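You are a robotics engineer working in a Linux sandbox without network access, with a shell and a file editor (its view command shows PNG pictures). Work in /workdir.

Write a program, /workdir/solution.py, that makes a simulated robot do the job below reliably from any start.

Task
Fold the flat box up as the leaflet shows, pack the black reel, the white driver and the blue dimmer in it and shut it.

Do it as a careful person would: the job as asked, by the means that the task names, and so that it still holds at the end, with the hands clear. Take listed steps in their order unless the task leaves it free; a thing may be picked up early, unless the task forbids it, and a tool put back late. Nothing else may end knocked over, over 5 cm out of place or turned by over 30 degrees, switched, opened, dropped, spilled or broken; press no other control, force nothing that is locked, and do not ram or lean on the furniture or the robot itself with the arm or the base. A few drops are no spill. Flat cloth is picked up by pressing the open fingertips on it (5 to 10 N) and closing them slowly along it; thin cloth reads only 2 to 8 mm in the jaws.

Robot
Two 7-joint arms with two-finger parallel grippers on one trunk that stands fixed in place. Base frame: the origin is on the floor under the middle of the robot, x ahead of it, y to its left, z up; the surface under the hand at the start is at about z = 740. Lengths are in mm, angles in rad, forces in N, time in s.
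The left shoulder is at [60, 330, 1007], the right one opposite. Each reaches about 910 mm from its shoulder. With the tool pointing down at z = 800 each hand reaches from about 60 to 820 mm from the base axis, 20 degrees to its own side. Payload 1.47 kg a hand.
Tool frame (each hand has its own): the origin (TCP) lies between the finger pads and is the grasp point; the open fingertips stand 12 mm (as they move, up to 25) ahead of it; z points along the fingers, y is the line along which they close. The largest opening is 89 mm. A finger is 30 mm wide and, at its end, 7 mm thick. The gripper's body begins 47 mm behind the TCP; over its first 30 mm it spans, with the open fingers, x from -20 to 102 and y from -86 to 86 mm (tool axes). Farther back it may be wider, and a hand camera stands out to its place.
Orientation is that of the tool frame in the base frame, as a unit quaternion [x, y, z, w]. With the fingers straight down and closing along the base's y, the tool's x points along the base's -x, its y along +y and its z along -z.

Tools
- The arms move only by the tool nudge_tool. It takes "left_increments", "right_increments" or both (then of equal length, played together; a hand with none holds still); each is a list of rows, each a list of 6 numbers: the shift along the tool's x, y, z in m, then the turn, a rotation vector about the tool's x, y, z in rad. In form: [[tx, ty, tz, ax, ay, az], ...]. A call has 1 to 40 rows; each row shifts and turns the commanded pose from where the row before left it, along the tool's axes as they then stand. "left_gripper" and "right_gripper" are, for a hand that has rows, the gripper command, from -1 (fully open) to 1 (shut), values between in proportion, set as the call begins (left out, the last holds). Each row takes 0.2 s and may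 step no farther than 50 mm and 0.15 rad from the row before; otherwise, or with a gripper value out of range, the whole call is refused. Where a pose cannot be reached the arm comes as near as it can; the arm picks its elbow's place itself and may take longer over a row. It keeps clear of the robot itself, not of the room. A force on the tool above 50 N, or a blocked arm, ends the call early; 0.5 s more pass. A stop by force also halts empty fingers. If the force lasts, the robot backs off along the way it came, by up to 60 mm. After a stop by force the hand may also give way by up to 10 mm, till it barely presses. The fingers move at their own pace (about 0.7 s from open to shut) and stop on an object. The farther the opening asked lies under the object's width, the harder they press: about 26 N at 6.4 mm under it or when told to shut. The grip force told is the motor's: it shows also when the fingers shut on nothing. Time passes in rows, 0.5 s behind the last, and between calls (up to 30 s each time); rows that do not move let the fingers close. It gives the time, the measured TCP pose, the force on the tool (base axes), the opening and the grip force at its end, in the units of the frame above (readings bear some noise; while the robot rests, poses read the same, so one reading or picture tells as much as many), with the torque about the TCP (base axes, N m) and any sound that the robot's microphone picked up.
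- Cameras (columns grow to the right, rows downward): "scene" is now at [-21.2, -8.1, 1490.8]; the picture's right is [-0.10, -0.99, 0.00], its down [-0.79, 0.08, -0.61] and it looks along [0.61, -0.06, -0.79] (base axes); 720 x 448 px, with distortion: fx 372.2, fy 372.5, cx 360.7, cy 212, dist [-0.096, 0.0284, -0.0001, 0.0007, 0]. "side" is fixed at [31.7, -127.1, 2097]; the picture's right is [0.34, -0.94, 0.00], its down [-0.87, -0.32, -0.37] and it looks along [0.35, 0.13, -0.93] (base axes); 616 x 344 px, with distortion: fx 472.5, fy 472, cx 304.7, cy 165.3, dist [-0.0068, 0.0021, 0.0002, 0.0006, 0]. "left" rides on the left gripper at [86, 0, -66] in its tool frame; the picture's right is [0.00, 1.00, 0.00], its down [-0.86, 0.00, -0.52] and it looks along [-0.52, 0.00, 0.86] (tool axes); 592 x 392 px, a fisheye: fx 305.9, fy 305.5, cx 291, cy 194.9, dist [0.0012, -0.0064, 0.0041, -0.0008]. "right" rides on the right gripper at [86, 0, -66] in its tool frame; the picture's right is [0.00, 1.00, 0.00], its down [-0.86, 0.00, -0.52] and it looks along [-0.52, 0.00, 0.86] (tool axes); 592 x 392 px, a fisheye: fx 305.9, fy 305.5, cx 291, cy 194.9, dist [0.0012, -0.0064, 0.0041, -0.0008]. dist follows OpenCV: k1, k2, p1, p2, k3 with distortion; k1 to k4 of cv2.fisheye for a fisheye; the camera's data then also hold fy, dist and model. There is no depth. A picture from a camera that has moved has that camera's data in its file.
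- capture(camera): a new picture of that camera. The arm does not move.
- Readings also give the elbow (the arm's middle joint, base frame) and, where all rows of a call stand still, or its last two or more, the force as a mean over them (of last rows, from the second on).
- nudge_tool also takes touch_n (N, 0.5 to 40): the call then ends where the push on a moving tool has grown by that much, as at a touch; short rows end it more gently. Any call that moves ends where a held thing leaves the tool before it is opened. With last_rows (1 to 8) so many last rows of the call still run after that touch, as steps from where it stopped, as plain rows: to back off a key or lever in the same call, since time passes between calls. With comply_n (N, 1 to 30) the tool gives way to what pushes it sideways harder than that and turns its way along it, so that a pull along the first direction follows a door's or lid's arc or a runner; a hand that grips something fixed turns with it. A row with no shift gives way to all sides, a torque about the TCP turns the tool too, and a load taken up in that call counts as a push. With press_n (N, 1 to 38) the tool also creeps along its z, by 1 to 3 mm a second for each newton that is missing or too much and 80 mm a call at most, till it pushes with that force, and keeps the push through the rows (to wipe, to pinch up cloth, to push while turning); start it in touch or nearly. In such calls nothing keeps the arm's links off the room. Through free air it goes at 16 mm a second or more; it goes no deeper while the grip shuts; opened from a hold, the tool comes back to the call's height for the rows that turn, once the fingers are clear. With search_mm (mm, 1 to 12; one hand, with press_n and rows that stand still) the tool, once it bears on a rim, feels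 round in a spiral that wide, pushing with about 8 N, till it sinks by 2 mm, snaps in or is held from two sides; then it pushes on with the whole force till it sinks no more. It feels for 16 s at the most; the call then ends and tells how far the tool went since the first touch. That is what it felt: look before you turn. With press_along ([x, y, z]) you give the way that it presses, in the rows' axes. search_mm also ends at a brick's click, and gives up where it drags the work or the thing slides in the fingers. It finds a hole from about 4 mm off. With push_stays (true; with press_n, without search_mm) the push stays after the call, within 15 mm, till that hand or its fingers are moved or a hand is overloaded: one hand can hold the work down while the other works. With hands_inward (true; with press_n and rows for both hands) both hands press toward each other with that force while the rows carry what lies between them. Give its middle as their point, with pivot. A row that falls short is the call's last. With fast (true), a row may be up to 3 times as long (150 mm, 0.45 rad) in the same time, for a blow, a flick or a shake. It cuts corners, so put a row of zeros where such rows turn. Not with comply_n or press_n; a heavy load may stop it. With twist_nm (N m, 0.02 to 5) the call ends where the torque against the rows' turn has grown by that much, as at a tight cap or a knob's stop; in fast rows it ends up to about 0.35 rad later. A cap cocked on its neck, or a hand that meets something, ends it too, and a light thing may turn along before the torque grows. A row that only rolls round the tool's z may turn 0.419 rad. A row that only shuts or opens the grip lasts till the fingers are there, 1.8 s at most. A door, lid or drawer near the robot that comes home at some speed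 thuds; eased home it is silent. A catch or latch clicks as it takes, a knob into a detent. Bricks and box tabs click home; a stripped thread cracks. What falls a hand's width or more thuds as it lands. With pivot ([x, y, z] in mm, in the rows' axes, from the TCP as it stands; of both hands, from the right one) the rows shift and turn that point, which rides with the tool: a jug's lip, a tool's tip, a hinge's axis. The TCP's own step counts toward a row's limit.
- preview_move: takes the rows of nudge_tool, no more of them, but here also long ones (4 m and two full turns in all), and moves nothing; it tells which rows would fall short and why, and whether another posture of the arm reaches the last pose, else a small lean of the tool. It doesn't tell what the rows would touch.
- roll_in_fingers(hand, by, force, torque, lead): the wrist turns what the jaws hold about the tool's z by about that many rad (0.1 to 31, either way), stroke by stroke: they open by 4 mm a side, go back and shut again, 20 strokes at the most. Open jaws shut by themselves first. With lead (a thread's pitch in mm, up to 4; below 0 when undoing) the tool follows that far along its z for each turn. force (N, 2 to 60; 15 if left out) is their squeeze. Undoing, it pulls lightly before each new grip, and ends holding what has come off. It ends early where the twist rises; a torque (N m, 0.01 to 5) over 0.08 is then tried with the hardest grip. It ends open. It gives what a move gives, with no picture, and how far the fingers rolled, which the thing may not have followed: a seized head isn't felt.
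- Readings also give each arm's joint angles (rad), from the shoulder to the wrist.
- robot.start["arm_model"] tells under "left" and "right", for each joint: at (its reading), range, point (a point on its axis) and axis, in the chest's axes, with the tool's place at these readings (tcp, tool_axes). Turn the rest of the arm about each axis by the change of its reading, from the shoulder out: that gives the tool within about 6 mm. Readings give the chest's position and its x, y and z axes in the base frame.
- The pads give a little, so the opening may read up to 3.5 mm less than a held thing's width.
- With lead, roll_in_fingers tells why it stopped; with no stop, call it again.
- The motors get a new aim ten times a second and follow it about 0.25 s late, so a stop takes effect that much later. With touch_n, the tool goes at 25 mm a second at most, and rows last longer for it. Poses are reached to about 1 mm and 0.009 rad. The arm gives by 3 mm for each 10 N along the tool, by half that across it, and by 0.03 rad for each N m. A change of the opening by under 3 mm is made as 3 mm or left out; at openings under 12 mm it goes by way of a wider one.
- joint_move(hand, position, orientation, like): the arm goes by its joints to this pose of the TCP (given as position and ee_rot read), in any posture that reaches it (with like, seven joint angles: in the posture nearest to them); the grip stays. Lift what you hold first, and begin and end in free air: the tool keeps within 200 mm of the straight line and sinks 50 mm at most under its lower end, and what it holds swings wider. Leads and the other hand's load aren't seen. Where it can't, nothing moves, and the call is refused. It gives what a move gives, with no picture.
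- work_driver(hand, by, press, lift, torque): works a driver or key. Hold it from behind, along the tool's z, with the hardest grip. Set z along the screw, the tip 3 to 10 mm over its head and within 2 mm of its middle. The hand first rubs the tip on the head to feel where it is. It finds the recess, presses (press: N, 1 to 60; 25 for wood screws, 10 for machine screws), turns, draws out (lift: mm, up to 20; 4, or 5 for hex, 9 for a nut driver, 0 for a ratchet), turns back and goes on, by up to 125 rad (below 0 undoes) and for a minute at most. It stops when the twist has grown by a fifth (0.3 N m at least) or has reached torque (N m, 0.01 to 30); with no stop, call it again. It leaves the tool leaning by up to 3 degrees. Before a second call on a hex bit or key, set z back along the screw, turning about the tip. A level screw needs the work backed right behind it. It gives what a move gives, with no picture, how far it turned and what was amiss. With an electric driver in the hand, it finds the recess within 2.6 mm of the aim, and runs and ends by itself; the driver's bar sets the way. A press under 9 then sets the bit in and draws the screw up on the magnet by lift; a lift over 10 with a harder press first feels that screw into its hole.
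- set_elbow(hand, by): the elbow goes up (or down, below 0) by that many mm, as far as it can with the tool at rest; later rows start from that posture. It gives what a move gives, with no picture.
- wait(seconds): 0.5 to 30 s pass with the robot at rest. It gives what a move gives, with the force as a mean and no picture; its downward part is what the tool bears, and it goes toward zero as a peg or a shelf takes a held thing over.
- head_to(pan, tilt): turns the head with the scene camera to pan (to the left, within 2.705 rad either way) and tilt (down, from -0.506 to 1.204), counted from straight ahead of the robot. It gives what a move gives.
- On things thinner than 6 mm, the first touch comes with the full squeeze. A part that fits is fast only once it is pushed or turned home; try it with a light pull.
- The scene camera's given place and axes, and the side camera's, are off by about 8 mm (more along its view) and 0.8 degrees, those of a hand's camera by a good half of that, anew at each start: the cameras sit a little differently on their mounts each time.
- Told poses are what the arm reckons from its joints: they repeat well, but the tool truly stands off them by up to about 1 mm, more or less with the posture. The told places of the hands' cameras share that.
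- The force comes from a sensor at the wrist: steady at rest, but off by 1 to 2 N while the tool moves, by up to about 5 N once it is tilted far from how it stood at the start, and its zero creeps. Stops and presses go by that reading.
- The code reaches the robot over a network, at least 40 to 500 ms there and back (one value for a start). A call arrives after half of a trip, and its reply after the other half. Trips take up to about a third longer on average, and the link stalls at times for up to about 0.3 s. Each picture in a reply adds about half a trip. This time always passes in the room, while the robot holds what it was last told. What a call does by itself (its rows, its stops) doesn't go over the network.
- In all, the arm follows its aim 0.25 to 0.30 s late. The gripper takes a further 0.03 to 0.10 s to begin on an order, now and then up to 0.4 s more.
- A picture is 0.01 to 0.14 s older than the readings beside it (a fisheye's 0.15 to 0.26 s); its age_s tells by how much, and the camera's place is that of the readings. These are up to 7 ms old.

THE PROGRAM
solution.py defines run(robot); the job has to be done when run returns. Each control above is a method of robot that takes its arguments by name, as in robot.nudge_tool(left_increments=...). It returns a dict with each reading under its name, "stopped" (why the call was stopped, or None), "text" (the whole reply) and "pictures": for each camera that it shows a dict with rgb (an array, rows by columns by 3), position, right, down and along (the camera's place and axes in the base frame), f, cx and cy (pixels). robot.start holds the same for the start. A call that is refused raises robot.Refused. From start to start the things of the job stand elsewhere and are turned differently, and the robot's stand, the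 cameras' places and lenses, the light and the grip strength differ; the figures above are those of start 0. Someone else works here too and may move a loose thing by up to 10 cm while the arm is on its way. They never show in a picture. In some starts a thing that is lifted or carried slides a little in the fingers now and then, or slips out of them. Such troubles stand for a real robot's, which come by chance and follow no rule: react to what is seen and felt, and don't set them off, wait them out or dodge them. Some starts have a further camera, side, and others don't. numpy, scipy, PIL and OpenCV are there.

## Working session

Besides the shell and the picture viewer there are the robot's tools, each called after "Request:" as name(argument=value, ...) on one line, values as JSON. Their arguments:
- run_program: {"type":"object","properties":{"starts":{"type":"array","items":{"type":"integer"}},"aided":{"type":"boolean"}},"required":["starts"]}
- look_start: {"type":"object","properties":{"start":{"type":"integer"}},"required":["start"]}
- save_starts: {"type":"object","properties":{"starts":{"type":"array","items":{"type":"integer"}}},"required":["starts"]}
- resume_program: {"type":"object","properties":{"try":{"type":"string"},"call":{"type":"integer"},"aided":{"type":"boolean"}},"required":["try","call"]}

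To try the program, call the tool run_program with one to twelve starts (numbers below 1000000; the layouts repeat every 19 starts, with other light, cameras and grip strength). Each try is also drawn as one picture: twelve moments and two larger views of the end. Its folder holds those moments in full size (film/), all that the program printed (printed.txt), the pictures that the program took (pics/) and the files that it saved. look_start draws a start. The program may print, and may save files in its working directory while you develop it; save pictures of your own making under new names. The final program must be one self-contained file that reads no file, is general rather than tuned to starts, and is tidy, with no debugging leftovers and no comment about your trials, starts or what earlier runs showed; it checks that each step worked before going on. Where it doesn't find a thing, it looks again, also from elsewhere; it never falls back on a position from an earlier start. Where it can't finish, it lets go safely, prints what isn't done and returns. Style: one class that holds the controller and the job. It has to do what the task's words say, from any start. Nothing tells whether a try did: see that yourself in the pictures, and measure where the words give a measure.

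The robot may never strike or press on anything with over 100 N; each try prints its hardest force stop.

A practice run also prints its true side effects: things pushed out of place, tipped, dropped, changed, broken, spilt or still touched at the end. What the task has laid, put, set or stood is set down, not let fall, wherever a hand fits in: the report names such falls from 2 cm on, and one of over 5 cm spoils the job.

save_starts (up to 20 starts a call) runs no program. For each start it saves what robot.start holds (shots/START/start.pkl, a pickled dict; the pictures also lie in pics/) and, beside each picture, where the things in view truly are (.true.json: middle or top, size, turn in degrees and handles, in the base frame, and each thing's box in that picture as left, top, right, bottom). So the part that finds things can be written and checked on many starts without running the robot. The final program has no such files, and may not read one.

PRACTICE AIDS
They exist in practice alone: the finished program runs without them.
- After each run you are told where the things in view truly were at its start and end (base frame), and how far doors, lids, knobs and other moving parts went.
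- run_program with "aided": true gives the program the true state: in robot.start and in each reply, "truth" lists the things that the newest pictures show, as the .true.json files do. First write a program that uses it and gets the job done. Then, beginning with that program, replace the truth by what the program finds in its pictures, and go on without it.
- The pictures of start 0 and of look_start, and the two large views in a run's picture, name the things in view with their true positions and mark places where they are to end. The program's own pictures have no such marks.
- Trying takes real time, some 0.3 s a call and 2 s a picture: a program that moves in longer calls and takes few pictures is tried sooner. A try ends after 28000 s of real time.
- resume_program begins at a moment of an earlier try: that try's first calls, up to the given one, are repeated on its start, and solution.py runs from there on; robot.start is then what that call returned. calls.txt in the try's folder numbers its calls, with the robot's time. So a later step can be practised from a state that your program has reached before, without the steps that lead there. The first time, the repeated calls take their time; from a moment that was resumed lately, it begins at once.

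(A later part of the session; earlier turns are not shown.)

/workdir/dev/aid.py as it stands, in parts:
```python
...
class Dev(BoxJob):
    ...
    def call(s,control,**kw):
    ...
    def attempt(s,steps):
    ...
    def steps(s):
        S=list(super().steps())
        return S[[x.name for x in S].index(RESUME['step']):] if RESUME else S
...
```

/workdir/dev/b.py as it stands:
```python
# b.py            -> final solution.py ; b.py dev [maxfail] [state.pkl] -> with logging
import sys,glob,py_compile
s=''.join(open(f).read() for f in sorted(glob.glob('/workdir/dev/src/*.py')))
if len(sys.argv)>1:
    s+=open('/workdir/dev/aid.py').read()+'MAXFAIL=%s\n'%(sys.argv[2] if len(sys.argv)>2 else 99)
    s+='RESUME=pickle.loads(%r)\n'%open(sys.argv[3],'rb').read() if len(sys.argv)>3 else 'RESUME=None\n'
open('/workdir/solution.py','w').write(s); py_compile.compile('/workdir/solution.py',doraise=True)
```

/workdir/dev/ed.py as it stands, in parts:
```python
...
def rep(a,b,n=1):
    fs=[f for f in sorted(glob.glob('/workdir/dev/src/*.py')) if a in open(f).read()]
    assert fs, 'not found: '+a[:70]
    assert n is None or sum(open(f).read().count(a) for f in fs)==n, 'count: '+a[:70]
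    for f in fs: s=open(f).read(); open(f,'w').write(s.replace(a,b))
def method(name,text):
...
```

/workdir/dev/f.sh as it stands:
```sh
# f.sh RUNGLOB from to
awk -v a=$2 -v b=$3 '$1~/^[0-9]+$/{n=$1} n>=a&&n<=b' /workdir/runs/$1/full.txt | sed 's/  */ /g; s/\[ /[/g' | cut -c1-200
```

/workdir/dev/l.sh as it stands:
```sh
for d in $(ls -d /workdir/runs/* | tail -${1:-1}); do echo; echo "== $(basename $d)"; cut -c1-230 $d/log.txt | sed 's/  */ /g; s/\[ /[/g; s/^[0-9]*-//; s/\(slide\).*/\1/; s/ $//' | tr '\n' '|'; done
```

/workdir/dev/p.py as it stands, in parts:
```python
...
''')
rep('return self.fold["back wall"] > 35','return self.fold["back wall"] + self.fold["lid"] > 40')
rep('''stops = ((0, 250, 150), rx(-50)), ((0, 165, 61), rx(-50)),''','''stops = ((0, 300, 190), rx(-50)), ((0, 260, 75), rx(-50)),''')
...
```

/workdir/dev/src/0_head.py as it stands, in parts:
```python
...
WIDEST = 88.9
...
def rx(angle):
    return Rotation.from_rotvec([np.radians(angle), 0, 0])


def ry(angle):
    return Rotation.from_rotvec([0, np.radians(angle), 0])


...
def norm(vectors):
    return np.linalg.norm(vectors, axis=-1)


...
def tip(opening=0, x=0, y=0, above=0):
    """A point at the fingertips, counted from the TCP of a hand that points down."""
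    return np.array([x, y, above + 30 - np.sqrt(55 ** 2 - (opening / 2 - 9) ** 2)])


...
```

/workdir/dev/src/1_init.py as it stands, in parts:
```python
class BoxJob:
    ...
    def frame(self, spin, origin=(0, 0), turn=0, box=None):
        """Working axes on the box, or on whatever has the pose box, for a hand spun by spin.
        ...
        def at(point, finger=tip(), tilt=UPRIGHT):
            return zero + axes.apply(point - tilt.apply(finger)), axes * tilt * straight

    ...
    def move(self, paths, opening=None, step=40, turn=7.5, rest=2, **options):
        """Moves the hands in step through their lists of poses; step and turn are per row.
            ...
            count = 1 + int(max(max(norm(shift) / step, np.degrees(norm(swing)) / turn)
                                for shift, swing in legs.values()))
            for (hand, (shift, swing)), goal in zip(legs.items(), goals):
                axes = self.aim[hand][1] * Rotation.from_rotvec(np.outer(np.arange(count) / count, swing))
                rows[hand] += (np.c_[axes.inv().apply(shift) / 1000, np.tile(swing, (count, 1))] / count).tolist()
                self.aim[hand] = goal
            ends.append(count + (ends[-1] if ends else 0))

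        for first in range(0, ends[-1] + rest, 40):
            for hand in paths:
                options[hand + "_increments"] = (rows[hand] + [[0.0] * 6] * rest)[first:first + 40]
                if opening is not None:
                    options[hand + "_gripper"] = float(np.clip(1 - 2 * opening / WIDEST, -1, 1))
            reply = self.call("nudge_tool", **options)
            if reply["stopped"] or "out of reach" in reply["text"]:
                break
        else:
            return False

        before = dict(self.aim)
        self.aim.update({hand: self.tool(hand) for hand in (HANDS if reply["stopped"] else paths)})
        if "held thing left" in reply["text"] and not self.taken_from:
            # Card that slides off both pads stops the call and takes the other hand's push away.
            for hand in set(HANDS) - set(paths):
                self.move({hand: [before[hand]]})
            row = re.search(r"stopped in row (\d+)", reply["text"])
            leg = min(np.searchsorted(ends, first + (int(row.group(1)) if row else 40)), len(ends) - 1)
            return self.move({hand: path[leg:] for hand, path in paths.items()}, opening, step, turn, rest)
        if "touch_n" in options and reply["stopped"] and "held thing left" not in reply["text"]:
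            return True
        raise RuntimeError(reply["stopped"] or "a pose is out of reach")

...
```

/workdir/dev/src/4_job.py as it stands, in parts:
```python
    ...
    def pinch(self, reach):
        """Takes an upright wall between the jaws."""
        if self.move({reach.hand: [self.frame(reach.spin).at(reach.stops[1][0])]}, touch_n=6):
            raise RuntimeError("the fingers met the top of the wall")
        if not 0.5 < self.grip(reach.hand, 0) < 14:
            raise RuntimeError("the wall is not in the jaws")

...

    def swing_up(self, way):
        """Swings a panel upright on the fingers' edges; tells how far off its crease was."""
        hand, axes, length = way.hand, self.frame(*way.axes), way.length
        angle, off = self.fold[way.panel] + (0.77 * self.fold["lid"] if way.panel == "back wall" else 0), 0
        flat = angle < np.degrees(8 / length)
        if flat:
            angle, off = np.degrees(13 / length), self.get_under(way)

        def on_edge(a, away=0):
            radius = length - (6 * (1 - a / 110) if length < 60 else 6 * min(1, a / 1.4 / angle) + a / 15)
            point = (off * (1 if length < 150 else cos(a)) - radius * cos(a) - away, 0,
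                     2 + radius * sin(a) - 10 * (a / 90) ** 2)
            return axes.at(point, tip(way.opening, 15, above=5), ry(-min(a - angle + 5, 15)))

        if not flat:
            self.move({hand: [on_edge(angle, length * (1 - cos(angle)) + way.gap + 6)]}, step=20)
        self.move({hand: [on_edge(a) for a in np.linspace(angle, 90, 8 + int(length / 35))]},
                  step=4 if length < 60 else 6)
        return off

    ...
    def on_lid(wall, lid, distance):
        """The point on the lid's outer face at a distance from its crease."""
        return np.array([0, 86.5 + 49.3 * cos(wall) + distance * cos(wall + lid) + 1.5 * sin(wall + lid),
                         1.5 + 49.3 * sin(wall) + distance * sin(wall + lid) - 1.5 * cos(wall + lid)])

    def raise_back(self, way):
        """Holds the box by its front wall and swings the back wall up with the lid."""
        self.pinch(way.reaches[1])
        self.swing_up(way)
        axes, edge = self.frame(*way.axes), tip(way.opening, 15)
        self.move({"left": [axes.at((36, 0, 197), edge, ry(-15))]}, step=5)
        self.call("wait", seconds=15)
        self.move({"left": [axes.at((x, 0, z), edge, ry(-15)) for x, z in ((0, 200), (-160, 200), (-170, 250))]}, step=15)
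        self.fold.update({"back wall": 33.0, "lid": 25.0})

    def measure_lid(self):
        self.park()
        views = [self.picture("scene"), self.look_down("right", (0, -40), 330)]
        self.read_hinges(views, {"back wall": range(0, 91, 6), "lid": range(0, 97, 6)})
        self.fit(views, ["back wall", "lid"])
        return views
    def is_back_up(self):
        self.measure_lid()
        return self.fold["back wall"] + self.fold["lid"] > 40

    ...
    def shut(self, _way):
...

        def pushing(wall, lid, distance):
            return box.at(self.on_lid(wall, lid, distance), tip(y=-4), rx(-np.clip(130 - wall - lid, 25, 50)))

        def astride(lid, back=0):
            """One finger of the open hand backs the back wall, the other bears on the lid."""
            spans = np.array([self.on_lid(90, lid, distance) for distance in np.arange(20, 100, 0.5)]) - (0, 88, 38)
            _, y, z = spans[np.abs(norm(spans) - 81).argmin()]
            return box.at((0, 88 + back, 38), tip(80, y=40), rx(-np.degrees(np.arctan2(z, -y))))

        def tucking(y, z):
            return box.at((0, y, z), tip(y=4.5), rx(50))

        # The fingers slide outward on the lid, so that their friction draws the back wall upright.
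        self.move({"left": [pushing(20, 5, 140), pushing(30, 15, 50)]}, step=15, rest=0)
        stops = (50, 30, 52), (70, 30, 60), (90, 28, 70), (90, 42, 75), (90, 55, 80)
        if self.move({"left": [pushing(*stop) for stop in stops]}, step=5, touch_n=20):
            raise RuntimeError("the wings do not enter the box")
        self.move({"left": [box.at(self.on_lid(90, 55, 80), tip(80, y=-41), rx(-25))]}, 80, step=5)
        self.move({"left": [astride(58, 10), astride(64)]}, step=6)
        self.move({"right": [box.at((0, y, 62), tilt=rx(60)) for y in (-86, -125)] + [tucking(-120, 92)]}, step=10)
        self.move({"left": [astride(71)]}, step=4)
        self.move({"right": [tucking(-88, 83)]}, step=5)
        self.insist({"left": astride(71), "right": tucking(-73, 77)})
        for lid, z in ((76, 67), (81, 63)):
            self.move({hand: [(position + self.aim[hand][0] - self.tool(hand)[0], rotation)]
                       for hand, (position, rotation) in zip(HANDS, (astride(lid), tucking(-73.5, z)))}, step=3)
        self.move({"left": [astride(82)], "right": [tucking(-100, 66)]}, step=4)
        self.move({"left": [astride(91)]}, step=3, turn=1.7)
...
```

```bash
cd /workdir && cat dev/src/3_room.py; cat dev/x1.py; cat dev/x.sh; cat dev/aid.py
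```

```text
    def look_down(self, hand, point, height=280):
        """A hand camera's picture from right above a box-frame point."""
        rotation = lean(hand, 25) * rz(90 * SIDE[hand]) * DOWN
        camera = placed((*point, height), self.pose)
        self.travel({hand: (camera - rotation.apply((86, 0, -66)), rotation)}, WIDEST)
        return self.picture(hand)

    def calibrate(self, _way):
        """Learns how the cameras sit on their mounts from several views of the flat blank."""
        self.call("head_to", pan=0.1, tilt=0.98)
        views = [self.survey()]
        for hand in HANDS:
            views.append(self.look_down(hand, (0, 50 - 50 * SIDE[hand]), 300))
            x, y = np.clip(self.pose[:2], (400, -10), (500, 130))
            for position, rotation in (((x - 30, y, TABLE + 220), ry(-25) * rz(180) * DOWN),
                                       ((x - 40, y - 30, TABLE + 200), rz(-100 * SIDE[hand]) * DOWN),
                                       ((x - 60, y, TABLE + 190), rz(25 * SIDE[hand]) * DOWN)):
                self.travel({hand: (np.array(position), rotation)})
                views.append(self.picture(hand))
            self.park()
        before = self.pose
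        views.append(self.survey())
        if np.abs(self.pose - before).max() > 1.5:
            raise RuntimeError("the blank moved while it was being measured")
        if self.fit(views, calibrate=True, reaches=(25, 12, 6, 3, 2)) < 150 * len(views):
            raise RuntimeError("the blank's outline is not clear in the pictures")
        self.calibrated, self.overview = True, None

    def track(self, cameras):
        """Measures the box once more just before it is touched."""
        before = self.pose
        agreeing = self.fit([self.picture(camera) for camera in cameras])
        if agreeing < 60 or np.abs(self.pose - before).max() > 5:
            raise RuntimeError("the box is no longer where it was")

    def read_hinges(self, views, ranges):
        """Finds the angles of hinges from the box's outline; hidden ones stay as expected."""
        def agreement(angles):
            fold = {**self.fold, **dict(zip(ranges, angles))}
            area = sum(np.sum(self.silhouette(view, self.pose, fold) * (view["is card"] - 0.5 * view["lit"]))
                       for view in views)
            return area - 0.5 * sum(abs(fold[name] - self.fold[name]) for name in ranges)

        self.fold.update(zip(ranges, max(itertools.product(*ranges.values()), key=agreement)))

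    # ------------------------------------------------------------------ seeing the table

    @staticmethod
    def item_pattern(name, yaw, scale, foot):
        """How white and how blue a thing looks from above; foot is how far its base shows beside its top."""
        reach = np.arange(-round(52 / scale), round(52 / scale) + 1) * scale
        grid = np.stack(np.meshgrid(reach, reach, indexing="ij"), -1)
        axes = np.array([[cos(yaw), -sin(yaw)], [sin(yaw), cos(yaw)]])

        def patch(length, width, x=0, shift=0):
            beyond = np.abs((grid - shift) @ axes - (x, 0)) - (length / 2, width / 2)
            return np.clip(0.5 - beyond.max(-1) / scale, 0, 1)

        def disc(radius, x=0):
            return np.clip(0.5 - (norm(grid @ axes - (x, 0)) - radius) / scale, 0, 1)

        if name == "black reel":
            white = disc(20.3) - disc(3.5)
            blue = 0 * white
        elif name == "white driver":
            white = patch(60, 33)
            blue = patch(79, 33) - white
        else:
            white = disc(9.7, -10.5) + 0.4 * patch(17, 8, 12.5)
            blue = np.max([patch(51, 33, shift=foot * t) * (1 - t / 2) for t in (0, 0.5, 1)], 0) - white
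        return np.float32(np.dstack([white, blue]))

    def find_item(self, view, name, centre, reach, scale, floor=0):
        """The pose of a thing that lies within reach of centre, or None."""
        height = ITEMS[name].size[2]
        steps = np.arange(-reach - 52, reach + 52, scale)
        grid = np.stack(np.meshgrid(centre[0] + steps, centre[1] + steps, [TABLE + floor + height],
                                    indexing="ij"), -1)[:, :, 0]
        colour = sample(view["colour"], self.project(view, grid), 1)
        image = np.clip(np.dstack([(colour.min(-1) - 1.1) / 0.45, (colour[..., 2] - colour[..., 0] - 0.1) / 0.4]), 0, 1)
        ray = self.eye(view)[0] - (*centre[:2], TABLE)

        def match(yaw):
            pattern = self.item_pattern(name, yaw, scale, height * ray[:2] / ray[2])
            window = np.float32(cv2.dilate(pattern.sum(-1), np.ones((round(16 / scale) | 1,) * 2)) > 0)
            score = (2 * cv2.matchTemplate(image, pattern, cv2.TM_CCORR)
                     - cv2.matchTemplate(np.sum(image ** 2, -1), window, cv2.TM_CCORR)) / np.sum(pattern ** 2)
            row, column = np.add(np.unravel_index(score.argmax(), score.shape), len(pattern) // 2)
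            return score.max(), *grid[row, column, :2], yaw

        best = max(map(match, {"black reel": [0], "white driver": range(0, 180, 12)}.get(name, range(0, 360, 15))))
        if name != "black reel":
            best = max(map(match, best[3] + np.arange(-8, 8.1, 2 * scale)))
        return np.array(best[1:]) if best[0] > 0.55 else None

    def survey(self):
        """Finds the box, the things and the free room with the head camera."""
        if self.overview is not None:
            return self.overview
        self.park()
        view = self.picture("scene")
        if self.pose is None or self.overlap(view) < 0.9:
            for pan, tilt in ((0.35, 0.98), (-0.2, 0.98), (0.1, 0.8), (0.1, 0.98)):
                if self.find_box(view):
                    break
                self.call("head_to", pan=pan, tilt=tilt)
                view = self.picture("scene")
            else:
                self.pose = None
                raise RuntimeError("the box is not to be seen")
        self.fit([view], reaches=(20, 10, 5, 3, 2))
        self.find_items(view)
        self.map_room(view)
        self.overview = view
        return view

    def overlap(self, view):
        shape = self.silhouette(view, self.pose, self.fold)
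        return np.sum(shape * view["is card"]) / max(shape.sum(), 1)

    def find_items(self, view):
        """A thing that is hidden from the head camera keeps its place until a hand has looked there."""
        for name in ITEMS:
            found = self.find_item(view, name, self.items[name], 20, 2) if name in self.items else None
            if found is None:
                found = self.find_item(view, name, (520, -100), 450, 3)
            if found is not None:
                self.items[name] = found

    def map_room(self, view):
        """Maps the distances from the table's rim, from tall things and from what stands beside the table."""
        pixels = self.project(view, self.cells)
        red, green, blue = np.moveaxis(sample(cv2.GaussianBlur(view["colour"], (0, 0), 0.7), pixels, 0.01), -1, 0)
        hue = np.abs(np.log(red / blue))

        def largest(mask):
            count, labels = cv2.connectedComponents(cv2.morphologyEx(np.uint8(mask), cv2.MORPH_OPEN, np.ones((5, 5))))
            areas = np.bincount(labels.ravel(), minlength=count + 1)[1:]
            return (labels == 1 + areas.argmax()) & (areas.max() * CELL ** 2 > 8000)

        box = distance_from(sample(self.silhouette(view, self.pose, self.fold), pixels, 0)) < 10
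        grey = (hue < 0.13) & (green > 0.72) & (green < 1.35)
        grey &= largest(grey | box & (self.cells[..., 0] > self.pose[0]))
        if not grey.any():
            raise RuntimeError("the table is not to be seen")
        front = int(np.percentile(grey.argmax(0)[grey.any(0)], 25))
        strip = grey[front + 5:front + 115]
        table = np.zeros(grey.shape, bool)
        table[front:, int(np.median(strip.argmax(1))):grey.shape[1] - int(np.median(strip[:, ::-1].argmax(1)))] = True

        paper = (red > 1.3) & ~box & table
        for pose in self.items.values():
            paper &= norm(self.cells[..., :2] - pose[:2] - (14, 0)) > 36
        tall = np.uint8(largest(cv2.morphologyEx(np.uint8(paper), cv2.MORPH_CLOSE, np.ones((5, 5)))))
        if tall.any():
            cv2.fillConvexPoly(tall, cv2.convexHull(cv2.findNonZero(tall)), 1)
        beside = ~table & (self.cells[..., 0] > self.cells[front, 0, 0] + 60)
        self.room = np.dstack([-distance_from(table), distance_from(tall), distance_from(beside) + 10])
        self.bare_table = self.cells[grey & table][::11]

    # ------------------------------------------------------------------ planning

    def posture(self, hand, position, x_axis, z_axis):
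        """Stretch of the arm, bend of the wrist and roll of the last joint, with the elbow up."""
        def level(vectors):
            return unit(vectors - np.sum(vectors * z_axis, -1, keepdims=True) * z_axis)

        flange = position - HAND_LENGTH * z_axis - self.shoulder[hand]
        toward = level(-flange)
        for _ in range(2):
            wrist = flange + WRIST_OFFSET * toward
            stretch, outward = norm(wrist)[..., None], unit(wrist)
            part = np.minimum((UPPER_ARM ** 2 - FOREARM ** 2 + stretch ** 2) / (2 * stretch), UPPER_ARM)
            upward = unit((0, 0, 1) - outward[..., 2:] * outward)
            forearm = unit(wrist - part * outward - np.sqrt(np.abs(UPPER_ARM ** 2 - part ** 2)) * upward)
            toward = level(-forearm)
        bend = np.degrees(np.arccos(np.sum(forearm * z_axis, -1)))
        roll = np.arctan2(np.sum(np.cross(x_axis, toward) * z_axis, -1), -np.sum(x_axis * toward, -1))
        return stretch[..., 0], bend, np.degrees(roll)

    def room_at(self, points):
        cell = (np.clip(points, self.cells[0, 0], self.cells[-2, -2]) - self.cells[0, 0]) / CELL
        return sample(self.room, cell[..., 1::-1])

    def gaps(self, points, radii, items):
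        """Least gaps between balls and the leaflet (which leans back), what is beside the table, and each thing."""
        low = points[..., 2] - TABLE - radii
        gaps = [self.room_at(points - np.clip(low, 0, 150)[..., None] * (0.4, 0, 0))[..., 1] - radii,
                np.maximum(self.room_at(points)[..., 2] - radii, low - 35)]
        for name, pose in items.items():
            length, width, height = ITEMS[name].size
            offset = (points[..., :2] - pose[:2]) @ rz(pose[2]).as_matrix()[:2, :2]
            corner = width / 2 if name == "black reel" else 0
            beyond = np.abs(offset) - (length / 2 - corner, width / 2 - corner)
            away = norm(np.maximum(beyond, 0)) + np.minimum(beyond.max(-1), 0) - corner
            gaps.append(np.maximum(away - radii, low - height))
        return np.min(gaps, -1)

    @staticmethod
    def hand_shape(opening):
        """The hand as balls in the tool frame: centres and radii."""
        balls = [(86, 0, -66, 20), (0, 0, -140, 45), (0, 0, -200, 50)]
        for sign in (-1, 1):
            balls += [(x, sign * (opening / 2 + 2), -tip(opening)[2] - 7, 7) for x in (-9, 9)]
            balls += [(0, sign * (opening / 2 + 4), -15, 15), (0, sign * (opening / 4 + 46), -62, 18),
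                      (0, sign * 25, -105, 38)]
        return np.array(balls)[:, :3], np.array(balls)[:, 3]

    def margin(self, hand, pose, opening, boxes, items):
        """By how many mm a hand pose, given for a box at the origin, is safe for each box pose."""
        position, rotation = pose[0] - (0, 0, TABLE), pose[1]
        centres, radii = self.hand_shape(opening)
        centres = position + rotation.apply(centres)
        balls = placed(centres, boxes)
        tcp, x_end, z_end = np.moveaxis(placed(position + rotation.apply([(0, 0, 0), (1, 0, 0), (0, 0, 1)]), boxes), 1, 0)
        stretch, bend, roll = self.posture(hand, tcp, x_end - tcp, z_end - tcp)
        margins = [618 - stretch, 2 * (bend - 20), 2 * (160 - np.abs(roll)), tcp[:, 0] - 205,
                   self.gaps(balls, radii, items).min(0) - 8]
        margins += [np.min(norm(balls[..., :2] - shoulder[:2]) - radii, 1) - 160 for shoulder in self.shoulder.values()]
        standing = centres[:, 2] - radii < 6
        if standing.any():
            margins.append(self.room_at(balls[:, standing])[..., 0].min(1) - 12)
        return np.min(margins, 0)

    def way_margin(self, way, boxes, items):
        """The least margin of all the poses in one way of doing a step."""
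        stances = [(hold.hand, 180, 0, hold.point, hold.tilt) for hold in way.holds]
        stances += [(reach.hand, reach.spin, reach.opening, *stop)
                    for reach in way.reaches + getattr(way, "later", []) for stop in reach.stops]
        return np.min([self.margin(hand, self.frame(spin, box=(0, 0, 0)).at(point, tip(opening), tilt),
                                   opening, boxes, items)
                       for hand, spin, opening, point, tilt in stances], 0)

    def step_margin(self, ways, boxes, items):
        return np.max([self.way_margin(way, boxes, items) for way in ways], 0)

    def best_place(self, steps, items):
        """A box pose with room for the first step and for as many of the later ones as may be."""
        offsets = itertools.product(range(-152, 153, 8), range(-180, 181, 12), range(-30, 31, 6))
        boxes = np.array(list(offsets)) + (*self.pose[:2], 0)
        first = self.step_margin(steps[0].ways, boxes, items)
        promising = np.argsort(-first)[:max(2500, np.sum(first > 8))]
        boxes, first = boxes[promising], first[promising]

        # On its way the box must not come up against anything, and it should end well clear of the things.
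        outline = self.rim(self.fold)[0][::4]
        allowed = np.minimum(12, self.gaps(placed(outline, self.pose[None]), 0, items) - 4)
        for part in (0.15, 0.35, 0.55, 0.8, 1):
            gaps = self.gaps(placed(outline, self.pose + part * (boxes - self.pose)), 0, items)
            first = np.minimum(first, 5 * np.min(gaps - allowed, 0))
        first = np.min([first, *(gaps[2:] - 15) / 2, self.step_margin(self.sliding_ways(), boxes, items) + 10,
                        self.room_at(placed([(0, -80, 0), (0, 200, 0)], boxes))[..., 0].min(1) - 50], 0)

        score = 3 * np.minimum(first, 16) - 0.04 * norm((boxes - self.pose) * (1, 1, 4))
        lasting = first
        for step in steps[1:]:
            lasting = np.minimum(lasting, self.step_margin(step.ways, boxes, items))
            if lasting.max() <= 0 or self.fold["near side"] < 80:
                break
            score += np.clip(lasting, 0, 10)
        return boxes[score.argmax()], first[score.argmax()]

def exp(self):
    way=self.lid_way(); self.survey(); self.take_stand(way); self.pinch(way.reaches[1]); self.swing_up(way)
    axes, edge = self.frame(*way.axes), tip(way.opening, 15)
    def behind(angle, radius, tilt):
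        return axes.at((-radius * cos(angle), 0, 1.5 + radius * sin(angle)), edge, ry(-tilt))
    for x,z,t in ((-25,170,10),(-45,130,10),(-55,90,10),(-55,55,10),(-55,32,15)):
        self.move({"left":[axes.at((x,0,z),edge,ry(-t))]},step=6,rest=1)
    for a in ((35,56,15),(45,54,15),(55,50,15),(65,46,15),(75,43,15),(82,42,15),(87.5,42,15)):
        self.move({"left":[behind(*a)]},step=4,rest=2)
    self.call("wait", seconds=15)
    self.move({"left":[behind(60,46,15),behind(35,70,20),behind(45,208,20),behind(55,305,0)]},step=10)
    self.call("wait", seconds=3)
# x.sh STATE.pkl extra.py : dev build with def exp(s) run instead of the job
python3 /workdir/dev/b.py dev 99 $1 && cat $2 >> /workdir/solution.py && cat >> /workdir/solution.py <<'F'
def run(robot):
    s=Dev(robot)
    try: exp(s)
    except Exception: log(traceback.format_exc()[-900:])
F


import time, traceback, pickle
np.set_printoptions(precision=1,suppress=True,linewidth=250)
LOG=open('log.txt','w'); FULL=open('full.txt','w')
def log(*a,full=False):
    print(*a,file=FULL); FULL.flush()
    if not full: print(*a,file=LOG); LOG.flush()
def short(n): return ''.join(w[0] for w in n.split()).upper()+('g' if 'wing' in n else '')
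class Dev(BoxJob):
    n=0; T={}; last={}
    def call(s,control,**kw):
        r=super().call(control,**kw); s.n+=1
        tr=r.get('truth')
        if s.state['right_elbow'][1]<s.ey: s.ey,s.en=s.state['right_elbow'][1],s.n
        if tr is not None: s.T.update({t['name']:t for t in (tr['things'] if isinstance(tr,dict) else tr)})
        extra=[l[:150] for l in r['text'].split('\n') if not l.startswith(('left_','right_','clock','chest','head','left joint','right joint','hardest','stops so')) and 'as much as was asked' not in l]
        if (extra and control!='capture') or r.get('stopped'): log('  !',s.n,extra,full=(not r.get('stopped') or not extra or 'held thing' in r['text'] and not s.taken_from) and 'heard' not in r['text'] and 'reach' not in r['text'])
        if s.pose is not None:
            f=s.frame(180); o=''
            for h in HANDS:
                p,R=s.tool(h); w=s.state[h+'_grip_width']
                if p[2]<TABLE+230: o+=' %s%s F%s w%.1f'%(h[0].upper(),rz(-s.pose[2]).apply(p-R.apply(tip(w))-placed((0,0,0),s.pose)),f.push(h),w)
            who=[x.name for x in traceback.extract_stack() if x.name not in('call','move','shift','grip','picture','<listcomp>')][-1]
            log(s.n,who,o,s.changes(),full=True)
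        return r
    def tf(s):
        d=s.tf0(); l=s.T.get('flat box lid')
        if l:
            p=rz(-s.tp()[2]).apply(np.subtract(l['pivot'],placed((0,86.5,1.5),s.tp()))); a=np.degrees(np.arctan2(p[2],p[1]))
            if abs(a-d.get('back wall',0))>4: d['back wall']=a
        return d
    def tf0(s): return {n[9:].replace('left','near').replace('right','far').replace('lid wing','wing').replace('lid flap','flap'):t['now'] for n,t in s.T.items() if 'now' in t}
    def tp(s):
        t=s.T.get('flat box'); return np.r_[t['centre'][:2],t['yaw']] if t else np.zeros(3)
    def changes(s):
        o=[]
        for n,a in s.tf().items():
            if abs(a-s.last.get(n,0))>=.7: o.append('%s=%.0f'%(short(n),a)); s.last[n]=a
        for n in ITEMS:
            t=s.T.get(n)
            if t and np.abs(np.subtract(t['centre'],s.last.get(n,0))).max()>1.5: s.last[n]=t['centre']; o.append('%s%s/%.0f'%(n[-4:],np.int32(t['centre']),t['yaw']))
        if str(s.tp())!=s.last.get('p'): s.last['p']=str(s.tp()); o.append(s.last['p'])
        return ' '.join(o)
    def travel(s,goals,*a,**k):
        try: super().travel(goals,*a,**k)
        finally:
            for h,(p,R) in goals.items():
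                log('   J',h[0],np.degrees(s.state[h+'_joint angles']).round(),np.round(s.posture(h,p,*R.as_matrix().T[::2])),'e%.1f'%norm(s.tool(h)[0]-p),full=True)
    def slide(s,goal):
        log(s.n,'slide',s.pose,'->',goal); super().slide(goal)
    def make_room(s,steps):
        w=super().make_room(steps)
        log(s.n,'  at',s.pose,'err',s.pose-s.tp() if s.T else '','margins',np.round([s.way_margin(x,s.pose[None],s.loose_items())[0] for x in steps[0].ways]),full=True)
        return w
    def attempt(s,steps):
        pickle.dump({k:getattr(s,k) for k in ('pose','fold','mount','overfold','items','grey','clicks')}|{'step':steps[0].name},open('state_%d.pkl'%s.n,'wb'))
        n=s.n; ok=super().attempt(steps); T=s.tf()
        o=' '.join('%s%.0f/%.0f'%(short(k),a,T.get(k,0)) for k,a in s.fold.items() if abs(a-s.last.get('e'+k,0))>1 or abs(T.get(k,0)-s.last.get('t'+k,0))>1)
        for k,a in s.fold.items(): s.last['e'+k]=a; s.last['t'+k]=T.get(k,0)
        log('%d-%d'%(n,s.n),steps[0].name.split()[-1],'' if ok else 'FAILED',o)
        if not ok:
            s.fails=getattr(s,'fails',0)+1
            if s.fails>MAXFAIL: raise SystemError('dev stop')
        return ok
    def steps(s):
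        S=list(super().steps())
        return S[[x.name for x in S].index(RESUME['step']):] if RESUME else S
    def __init__(s,r):
        super().__init__(r); s.__dict__.update(RESUME or {}); s.ey=0
    def track(s,c):
        b=s.pose
        try: super().track(c)
        finally: log(s.n,'TRACK',b-s.tp(),s.pose-s.tp(),full=True)
_print=print
def print(*a,**k):
    if 'file' not in k: log('PRINT',*a)
    _print(*a,**k)
def run(robot):
    j=Dev(robot)
    try: j.run()
    except SystemError: pass
    except Exception: log(traceback.format_exc()[-900:])
    log('end',j.state['clock'],'elbow',j.ey,j.en)
```

```bash
cd /workdir && cat dev/ed.py && cat > /tmp/e.py <<'E'
exec(open('/workdir/dev/ed.py').read())
rep('''    def swing_up(self, way):
        """Swings a panel upright on the fingers' edges; tells how far off its crease was."""''','''    def swing_up(self, way, until=90):
        """Swings a panel up on the fingers' edges; tells how far off its crease was."""''')
rep('''np.linspace(angle, 90, 8 + int(length / 35))''','''np.linspace(angle, until, 8 + int(length / 35))''')
method('raise_back','''    def raise_back(self, way):
        """Holds the box by its front wall, lifts the lid, slides down behind it and pushes the back wall upright."""
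        self.pinch(way.reaches[1])
        self.swing_up(way, 73)
        axes, edge = self.frame(*way.axes), tip(way.opening, 15)

        def behind(*points):
            return [axes.at((-away, 0, z), edge, ry(-35)) for away, z in points]

        if self.move({"left": behind((58, 181), (37, 78), (22, 44), (1, 42))}, step=5, turn=4, touch_n=25):
            raise RuntimeError("the back wall does not give way")
        self.call("wait", seconds=3)
        self.move({"left": behind((40, 40), (130, 50), (190, 230))}, step=12)
        self.fold.update({"back wall": 45.0, "lid": 22.0})
''')
rep('''        def pushing(wall, lid, distance):
            return box.at(self.on_lid(wall, lid, distance), tip(y=-4), rx(-np.clip(130 - wall - lid, 25, 50)))

        def astride(lid, back=0):
            """One finger of the open hand backs the back wall, the other bears on the lid."""
            spans = np.array([self.on_lid(90, lid, distance) for distance in np.arange(20, 100, 0.5)]) - (0, 88, 38)
            _, y, z = spans[np.abs(norm(spans) - 81).argmin()]
            return box.at((0, 88 + back, 38), tip(80, y=40), rx(-np.degrees(np.arctan2(z, -y))))
''','''        def astride(lid, opening=80, back=0):
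            """One finger of the open hand backs the back wall, the other bears on the lid."""
            spans = np.array([self.on_lid(90, lid, distance) for distance in np.arange(10, 100, 0.5)]) - (0, 88, 38)
            _, y, z = spans[np.abs(norm(spans) - opening - 1).argmin()]
            return box.at((0, 88 + back, 38), tip(opening, y=opening / 2), rx(-np.degrees(np.arctan2(z, -y))))
''')
rep('''        # The fingers slide outward on the lid, so that their friction draws the back wall upright.
        self.move({"left": [pushing(20, 5, 140), pushing(30, 15, 50)]}, step=15, rest=0)
        stops = (50, 30, 52), (70, 30, 60), (90, 28, 70), (90, 42, 75), (90, 55, 80)
        if self.move({"left": [pushing(*stop) for stop in stops]}, step=5, touch_n=20):
            raise RuntimeError("the wings do not enter the box")
        self.move({"left": [box.at(self.on_lid(90, 55, 80), tip(80, y=-41), rx(-25))]}, 80, step=5)
        self.move({"left": [astride(58, 10), astride(64)]}, step=6)
''','''        # The wings pass the back ears only once the back wall is upright, so the push begins close to the crease.
        self.move({"left": [astride(50, 30, 200), astride(50, 30, 80)]}, 30, step=15, rest=0)
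        for back in (40,30,20,10): self.move({"left": [astride(50, 30, back)]}, step=5) #DBG
        for lid, opening in ((50, 30), (53, 45), (58, 62), (64, 80)):
            if self.move({"left": [astride(lid, opening)]}, opening, step=4, touch_n=25):
                raise RuntimeError("the wings do not enter the box")
''')
rep('''        for first in range(0, ends[-1] + rest, 40):
            for hand in paths:
                options[hand + "_increments"] = (rows[hand] + [[0.0] * 6] * rest)[first:first + 40]
                if opening is not None:
                    options[hand + "_gripper"] = float(np.clip(1 - 2 * opening / WIDEST, -1, 1))
            reply = self.call("nudge_tool", **options)
''','''        if opening is not None:
            options.update({hand + "_gripper": float(np.clip(1 - 2 * opening / WIDEST, -1, 1)) for hand in paths})
        for first in range(0, ends[-1] + rest, 40):
            batch = {hand + "_increments": (rows[hand] + [[0.0] * 6] * rest)[first:first + 40] for hand in paths}
            reply = self.call("nudge_tool", **batch, **options)
''')
rep('''opening, step, turn, rest)
''','''opening, step, turn, rest, **options)
''')
rep('''        return self.fold["back wall"] + self.fold["lid"] > 40''','''        return self.fold["back wall"] > 35''')
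E
python3 /tmp/e.py && cat > dev/x1.py <<'E'

def exp(self):
    S={s.name:s for s in self.steps()}
    self.attempt([S['raise the back wall'],S['shut the lid']])
    self.attempt([S['shut the lid']])
E
sh dev/x.sh runs/036_start0/state_340.pkl dev/x1.py
```

```text
import glob
def rep(a,b,n=1):
    fs=[f for f in sorted(glob.glob('/workdir/dev/src/*.py')) if a in open(f).read()]
    assert fs, 'not found: '+a[:70]
    assert n is None or sum(open(f).read().count(a) for f in fs)==n, 'count: '+a[:70]
    for f in fs: s=open(f).read(); open(f,'w').write(s.replace(a,b))
def method(name,text):
    import re
    for f in sorted(glob.glob('/workdir/dev/src/*.py')):
        s=open(f).read(); m=re.search(r'(    @staticmethod\n)?    def %s\('%name,s) 
        while m and s[m.start()-1:m.start()] not in ('\n',''): m=re.compile(r'(    @staticmethod\n)?    def %s\('%name).search(s,m.end())
        if m:
            e=re.compile(r'^(    def |    @|    # ---|\ndef )',re.M).search(s,m.end()); e=e.start() if e else len(s)
            open(f,'w').write(s[:m.start()]+(text.strip('\n')+'\n\n' if text else '')+s[e:]); return
    raise KeyError(name)
```

Request:
resume_program(try="036_start0", call=340, aided=true)

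```text
start 0: the program ran to its end; ended at 977 s after 69 calls; force stops 0; side effects: none; picture: runs/039_start0/film.png
truly, at the start (base frame, mm): flat box middle [503.0, 103.0, 741.0], turned 34.0 degrees; black reel middle [529.0, -162.0, 748.0], turned -102.0 degrees; flat box inside top [503.0, 105.0, 743.0], turned 34.0 degrees; white driver middle [731.0, -273.0, 749.0], turned 161.0 degrees; blue dimmer middle [632.0, -182.0, 749.0], turned -84.0 degrees; flat box back wall middle [442.0, 196.0, 741.0], turned to -0.0 degrees (shut 90.0, open 0.0); flat box left back ear middle [354.0, 136.0, 741.0], turned to 0.0 degrees (shut 90.0, open 0.0); flat box left side middle [415.0, 44.0, 741.0], turned to 0.0 degrees (shut 90.0, open 0.0); flat box right back ear middle [530.0, 254.0, 741.0], turned to 0.0 degrees (shut 90.0, open 0.0); flat box right side middle [592.0, 162.0, 741.0], turned to -0.0 degrees (shut 90.0, open 0.0); flat box lid middle [383.0, 284.0, 741.0], turned to -0.0 degrees (shut 90.0, open 0.0); flat box left lid wing middle [301.0, 233.0, 741.0], turned to 0.0 degrees (shut 90.0, open 0.0); flat box front wall middle [565.0, 11.0, 741.0], turned to -0.0 degrees (shut 90.0, open 0.0); flat box left front ear middle [478.0, -49.0, 741.0], turned to -0.0 degrees (shut 90.0, open 0.0); flat box right lid wing middle [461.0, 340.0, 741.0], turned to 0.0 degrees (shut 90.0, open 0.0); flat box wall top middle [581.0, -12.0, 741.0], turned to -0.0 degrees (shut 90.0, open 0.0)
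truly, at the end (base frame, mm): flat box middle [428.0, -113.0, 741.0], turned -5.0 degrees; black reel middle [535.0, -169.0, 748.0], turned -97.0 degrees; flat box inside top [428.0, -111.0, 743.0], turned -5.0 degrees; white driver middle [731.0, -273.0, 749.0], turned 161.0 degrees; blue dimmer middle [632.0, -182.0, 749.0], turned -84.0 degrees; flat box lid flap middle [445.0, 95.0, 916.0], turned to 51.8 degrees (shut 90.0, open 0.0); flat box right lid wing middle [516.0, 41.0, 839.0], turned to 95.6 degrees (shut 90.0, open 0.0); flat box lid middle [442.0, 61.0, 827.0], turned to 42.5 degrees (shut 90.0, open 0.0); flat box left lid wing middle [365.0, 53.0, 839.0], turned to 92.8 degrees (shut 90.0, open 0.0); flat box right back ear middle [488.0, -35.0, 765.0], turned to 91.8 degrees (shut 90.0, open 0.0); flat box left back ear middle [381.0, -27.0, 766.0], turned to 92.6 degrees (shut 90.0, open 0.0); flat box back wall middle [437.0, -3.0, 749.0], turned to 17.2 degrees (shut 90.0, open 0.0); flat box right side middle [509.0, -119.0, 766.0], turned to 91.5 degrees (shut 90.0, open 0.0); flat box left side middle [347.0, -106.0, 766.0], turned to 90.9 degrees (shut 90.0, open 0.0); flat box wall top middle [421.0, -196.0, 791.0], turned to 87.3 degrees (shut 90.0, open 0.0); flat box inner wall middle [422.0, -192.0, 767.0], turned to 91.9 degrees (shut 90.0, open 0.0)
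truly, parts that move: flat box back wall turns from 90 (shut) to 0 (open) degrees: -0 at the start, -0 to 47.4 on the way, 17.2 at the end; flat box left back ear turns from 90 (shut) to 0 (open) degrees: 0 at the start, 0 to 129.8 on the way, 92.6 at the end; flat box left side turns from 90 (shut) to 0 (open) degrees: 0 at the start, 0 to 90.9 on the way, 90.9 at the end; flat box right back ear turns from 90 (shut) to 0 (open) degrees: 0 at the start, 0 to 122 on the way, 91.8 at the end; flat box right side turns from 90 (shut) to 0 (open) degrees: -0 at the start, -0 to 91.5 on the way, 91.5 at the end; flat box lid turns from 90 (shut) to 0 (open) degrees: -0 at the start, -0 to 88.2 on the way, 42.5 at the end; flat box left lid wing turns from 90 (shut) to 0 (open) degrees: 0 at the start, 0 to 95.5 on the way, 92.8 at the end; flat box front wall turns from 90 (shut) to 0 (open) degrees: -0 at the start, -0 to 90.5 on the way, 89.4 at the end
While trying to raise the back wall: the back wall does not give way
```

```bash
cd /workdir && sh dev/l.sh 1; sh dev/f.sh '039*' 1 70 | cut -c1-190
```

```text
== 039_start0
PRINT While trying to raise the back wall: the back wall does not give way|29 wall FAILED FW87/89 WT85/87 IW95/92 BW26/12 L46/42 F44/52 NS90/91 NFE95/90 NBE89/93 NWg90/93 FS92/92 FFE92/90 FBE89/92 FWg94/96|69 lid FAILED BW89/17 L35/42 F88/52|1 travel F=44 NWg=93 reel[529 -162 748]/-102 iver[731 -273 749]/161 mmer[632 -182 749]/-84 [449. 107. -5.]
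 J l [-37. -21. 11. 105. 4. 95. -117.] [490. 108. 113.] e0.8
2 survey 
2 at [450.6 107.6 -5.2] err [1.6 0.6 -0.2] margins [12.]
3 travel L[1.3 357.9 111.5] F[0. -0.3 -0.3] w70.0 FWg=96 FBE=92 NBE=93 FS=92 NS=91 WT=88
 J l [-55. 4. 38. 131. -3. 46. 69.] [383. 59. -67.] e2.1
4 travel L[1.3 358.2 111.6] F[0.1 0.3 0.4] w70.0 R[1.7 -82.6 109.9] F[-0.3 0.3 -0.4] w29.9 IW=92 FW=89 FFE=90 NFE=90
 J r [12. 19. 33. 112. -13. 53. 57.] [461. 64. 48.] e1.8
5 track L[1.3 358.2 111.6] F[0.1 0.3 0.4] w70.0 R[1.7 -82.6 109.9] F[-0. -0. -0.] w29.9 
6 track L[1.3 358.2 111.6] F[0.1 0.3 0.4] w70.0 R[1.7 -82.6 109.9] F[-0. -0. -0.] w29.9 
6 TRACK [1.6 0.6 -0.2] [1.3 -0.4 -0.1]
7 pinch L[1.7 359. 111.5] F[-0.1 0.3 0.2] w70.0 R[-0. -83.1 11.3] F[-0.1 0.1 0.3] w29.9 
8 pinch L[1.7 359. 111.6] F[-0.1 0.2 0.1] w70.0 R[-0. -83.1 11.3] F[-0.1 0.2 0.3] w9.2 IW=93
9 get_under L[1.2 360. 4.2] F[0.1 0. 0.2] w70.0 R[-0. -83.1 11.3] F[-0. 0.3 0.4] w9.2 [450. 107. -5.]
10 get_under L[1.8 360.2 0.5] F[0.1 -0.2 -3. ] w70.0 R[-0. -83.2 11.3] F[0.1 0. 0.1] w9.2 
11 get_under L[1.4 317.8 0.7] F[-0.6 -3.8 -1.3] w70.0 R[-0.2 -84.2 11.4] F[0.3 3.5 0.3] w9.5 F=91 [450. 106. -5.]
12 get_under L[0.7 315.9 1. ] F[-0.9 -5.7 -0.6] w70.0 R[0.1 -85.9 11.3] F[0.6 6.1 -1.5] w9.2 [449. 104. -5.]
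13 get_under L[1.2 314.6 1.2] F[-0.6 -6.4 -0.3] w70.0 R[0. -86.5 11.1] F[0.6 6.7 -0.1] w9.2 
14 get_under L[1.3 314.2 0.8] F[-0.9 -7.8 -0.1] w70.0 R[0.1 -87.1 11.1] F[2.7 9.3 -3.7] w9.2 FW=90 [450. 103. -5.]
15 get_under L[1. 313.9 5. ] F[-0.8 -7.7 -0.6] w70.0 R[0.3 -87.5 11.2] F[0.4 7.8 -1.4] w9.2 F=89 L=3
16 get_under L[-2.7 314.3 5.6] F[0.9 -8.4 -0.7] w70.0 R[0.8 -88. 11.1] F[1.1 9.8 -3.6] w9.5 L=4 [450. 102. -5.]
17 swing_up L[-1. 208.5 158.8] F[-0.7 -0.5 0.4] w70.0 R[-0.4 -83.4 11.3] F[-0.1 0.7 0.2] w9.2 F=52 L=41 BW=29 [449. 107. -5.]
18 swing_up L[-1. 157.5 179.8] F[-0.2 -0.3 0.8] w70.0 R[-0.4 -83.3 11.4] F[-0.3 0.9 -0.1] w9.2 L=48 BW=39
 ! 19 []
19 raise_back L[3.9 129.7 40.8] F[-2.4 -2.3 -1.4] w65.6 R[1.6 -90.8 11.2] F[1.4 2.8 0.5] w9.5 L=88 BW=20 FBE=96 [451. 99. -5.]
PRINT While trying to raise the back wall: the back wall does not give way
 ! 20 ['stopped in row 1 (left hand): the held thing left the tool; the commanded pose is now the measured one']
20 rise L[2.8 129.7 41.1] F[-0.9 -1.3 -2.1] w68.3 R[1.6 -90.7 11.1] F[0.1 2.2 0.1] w9.2 L=86 BW=22 FBE=92
21 rise L[3. 129.9 41.3] F[-1.1 -1.6 -2. ] w68.3 R[1.7 -91. 11.1] F[0.4 2.4 -0.2] w9.2 L=85
22 rise L[3.8 130.5 42.9] F[-0.6 -1.3 -1.2] w68.9 R[1.9 -90.8 11. ] F[-0.5 1.8 0.1] w9.2 L=82 BW=23
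23 rise L[4.6 130.3 124.7] F[-1. 0.6 -0.1] w68.3 R[1.6 -90.6 11.2] F[0.1 0.4 0.1] w9.2 L=70 BW=24
24 rise L[4.5 130. 124.3] F[-0.8 0.4 -0. ] w68.3 R[1.7 -90.9 11.2] F[0.2 0.3 0.4] w29.2 L=67 BW=22 FW=89 [450. 90. -5.]
25 rise L[4.6 129.8 124.3] F[-1.2 0.6 -0. ] w68.3 R[1.5 -91.2 114.9] F[-0.1 0.1 0.1] w29.2 L=50 BW=15 [444. 33. -5.]
26 travel L=42 BW=12 [443. 32. -5.]
 J l [-46. -21. 17. 105. 6. 95. -120.] [490. 108. 113.] e0.9
 J r [2. -20. 3. 105. 1. 95. -86.] [491. 108. -85.] e2.3
27 measure_lid 
28 travel 
 J r [17. 0. 18. 122. 28. 47. -72.] [424. 59. -66.] e2.0
29 look_down 
0-29 wall FAILED FW87/89 WT85/87 IW95/92 BW26/12 L46/42 F44/52 NS90/91 NFE95/90 NBE89/93 NWg90/93 FS92/92 FFE92/90 FBE89/92 FWg94/96
30 travel 
 J r [0. -20. 3. 105. 1. 95. -86.] [491. 108. -85.] e1.7
31 survey 
31 at [447.9 72.4 -4.6] err [4.9 40.4 0.4] margins [33.]
32 travel R[-0. -81.3 108.7] F[0.2 -0.2 -0. ] w0.0 
 J r [10. 9. 12. 140. 93. 50. -53.] [344. 52. -36.] e1.2
33 travel L[0.1 300.4 190.1] F[-1. 0.5 -0.8] w0.0 R[-0. -81.6 108.8] F[-0.5 0.1 -0. ] w0.0 
 J l [-47. 12. 18. 115. 37. 87. -46.] [454. 99. 40.] e0.4
34 track L[0.1 300.4 190.1] F[-0. -0. -0.] w0.0 R[-0. -81.6 108.8] F[-0.5 0.1 -0. ] w0.0 
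35 track L[0.1 300.4 190.1] F[-0. -0. -0.] w0.0 R[-0. -81.6 108.8] F[-0.5 0.1 -0. ] w0.0 
35 TRACK [4.9 40.4 0.4] [3.7 38.8 0.8]
36 press L[3.3 302.1 190.2] F[-0.1 -0. -0.1] w0.0 R[0.3 -80.5 61.2] F[-0.4 -0. -0. ] w0.0 
37 press L[3.3 302. 190.2] F[-0.1 -0. 0.1] w0.0 R[0.3 -81. 53.7] F[-0.5 0.1 0.1] w0.0 
38 press L[3.3 302.1 190.2] F[-0. 0.1 0.2] w0.0 R[0.2 -81.2 48.3] F[-0.2 -0.3 -0. ] w0.0 
39 press L[3.3 302.1 190.2] F[-0.1 -0. -0. ] w0.0 R[0.4 -80. 44.8] F[-0.9 0. -3. ] w0.0 
40 press L[3. 302.1 190.3] F[0. -0.2 0.1] w0.0 R[0.5 -79.3 44.4] F[3.7 0.9 -14.2] w0.0 
41 press L[3.1 302.1 190.3] F[0. -0.1 -0.1] w0.0 R[0.5 -79.4 44.5] F[0.6 0.4 -13.4] w0.0 
42 shut L[-0.4 160.6 50.1] F[-0.6 -0.1 -0.3] w29.9 R[0.6 -79.6 44.5] F[0.5 -0.1 -13.1] w0.0 L=43
43 shut L[0.2 120.2 51.5] F[-0.4 -0.4 -0.6] w29.9 R[0.6 -79.6 44.5] F[0.6 0.3 -13.3] w0.0 L=59 BW=18
44 shut L[-0.1 110.7 50.7] F[-0.8 -0.9 -0.6] w29.9 R[0.6 -79.6 44.5] F[0.6 0.4 -13.2] w0.0 L=66 BW=19
45 shut L[-0.3 101.1 50.9] F[-0.4 -1.3 -1.5] w29.9 R[0.6 -79.6 44.5] F[0.5 0.7 -13.6] w0.0 L=75 BW=21
46 shut L[0.2 91.4 51.1] F[-0.3 -1.3 -1.7] w29.9 R[0.6 -79.6 44.5] F[0.3 0.3 -13. ] w0.0 L=82 BW=24
47 shut L[0.6 85.2 52.1] F[0.9 -6.9 -5.6] w30.4 R[0.7 -80.4 44.3] F[0.3 1.3 -13.3] w0.0 L=84 BW=26 FBE=102 NBE=94 [443. 31. -5.]
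48 shut L[1. 76. 57.3] F[-0.5 -3.5 -4.5] w47.3 R[0.6 -80.5 44.3] F[0.6 1.1 -13.8] w0.0 L=80 BW=34 FBE=110 NBE=98
49 shut L[0.9 67.5 59.2] F[-0.7 -3.6 -0.8] w64.4 R[0.5 -80.7 44.3] F[0.7 1.7 -13.6] w0.0 L=79 BW=40 FW=90
50 shut L[0.9 58.4 62.3] F[0.4 -5.3 -1.8] w82.8 R[0.9 -82. 44.3] F[1.3 3.9 -14.2] w0.0 NWg=96 FWg=97 L=73 BW=54 FBE=122 NBE=130 [444. 30. -5.]
51 shut L[0.5 55.2 61.1] F[0.2 -0.3 -0. ] w80.4 R[-0.6 -122.4 87.9] F[-0.5 0.2 -0. ] w0.0 NWg=93 FWg=96 L=55 BW=25 FBE=92 FW=89 reel[534 -169 748]/-98 [434. -61. -5.]
52 shut L[-0.5 53. 57.2] F[0.6 -0.8 -0.3] w80.4 R[-0.6 -122.5 87.8] F[-0.3 0.1 0.3] w0.0 L=57 [433. -69. -5.]
53 shut L[-0.5 53. 57.2] F[0.5 -0.6 0.1] w80.4 R[0.4 -90.4 80.4] F[-0.3 0.4 0.1] w0.0 NBE=93 [432. -70. -5.]
54 insist L[0.4 53.2 57.2] F[0.8 -0.5 0.1] w80.4 R[0.2 -76.7 73. ] F[-0.4 0.3 -0. ] w0.0 L=56 BW=24 [432. -72. -5.]
55 insist L[-0.4 52.2 56.2] F[0.8 -0.4 0.2] w80.4 R[-0.2 -74.9 74. ] F[-0.4 -0.3 -0. ] w0.0 [432. -74. -5.]
56 insist L[-0.2 53.2 58.1] F[0.7 -0.3 0.1] w80.4 R[0.2 -75.7 74.2] F[-0.9 0. -0. ] w0.0 
57 insist L[0.1 53. 57.2] F[0.2 -0.3 0.2] w80.4 R[-0.8 -76.7 73.2] F[-0.7 0. -0. ] w0.0 L=55 [432. -75. -5.]
58 shut L[0.4 51.6 53.3] F[0.5 -0.8 -0.1] w80.4 R[0.9 -75.9 63.7] F[-0.7 0.1 0.4] w0.0 [431. -83. -5.]
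59 shut L[-0.2 49.8 51.6] F[0.6 -0.4 0.3] w80.4 R[-0.5 -76.3 58.6] F[-0.7 0. 0.1] w0.0 L=56 [430. -91. -5.]
60 shut L[-0.2 49.9 50.7] F[1. -0.5 0.6] w80.4 R[0.7 -103.3 63.3] F[-0.6 0.3 -0.2] w0.0 [430. -94. -5.]
61 shut L[0. 48.4 44.6] F[0.8 -0.5 0.3] w80.4 R[0.8 -103.1 63.3] F[-0.7 0.1 -0.1] w0.0 L=55 [429. -108. -5.]
62 shut L[0. 63.2 59.7] F[0.9 -0.3 0.5] w80.4 R[0.7 -103.2 63.3] F[-0.7 0. -0. ] w0.0 L=51 BW=22
63 rise L[-0.5 64. 124.5] F[0.9 -0.3 0.6] w80.4 R[0.7 -103.2 63.2] F[-0.7 -0.3 -0. ] w0.0 L=47 BW=19 [428. -113. -5.]
64 rise L[-0.4 64. 124.5] F[1. -0.4 0.4] w80.4 R[-0.5 -102.8 124.2] F[-0.5 0.2 -0. ] w0.0 
65 travel 
 J l [-10. -20. -10. 105. -3. 95. -110.] [490. 108. 113.] e1.6
 J r [5. -20. -1. 105. 0. 94. -85.] [491. 108. -85.] e1.8
66 is_shut 
67 measure_lid 
68 travel L=42 BW=17
 J r [17. -4. 14. 126. 30. 49. -77.] [406. 60. -69.] e1.7
69 look_down 
29-69 lid FAILED BW89/17 L35/42 F88/52
```

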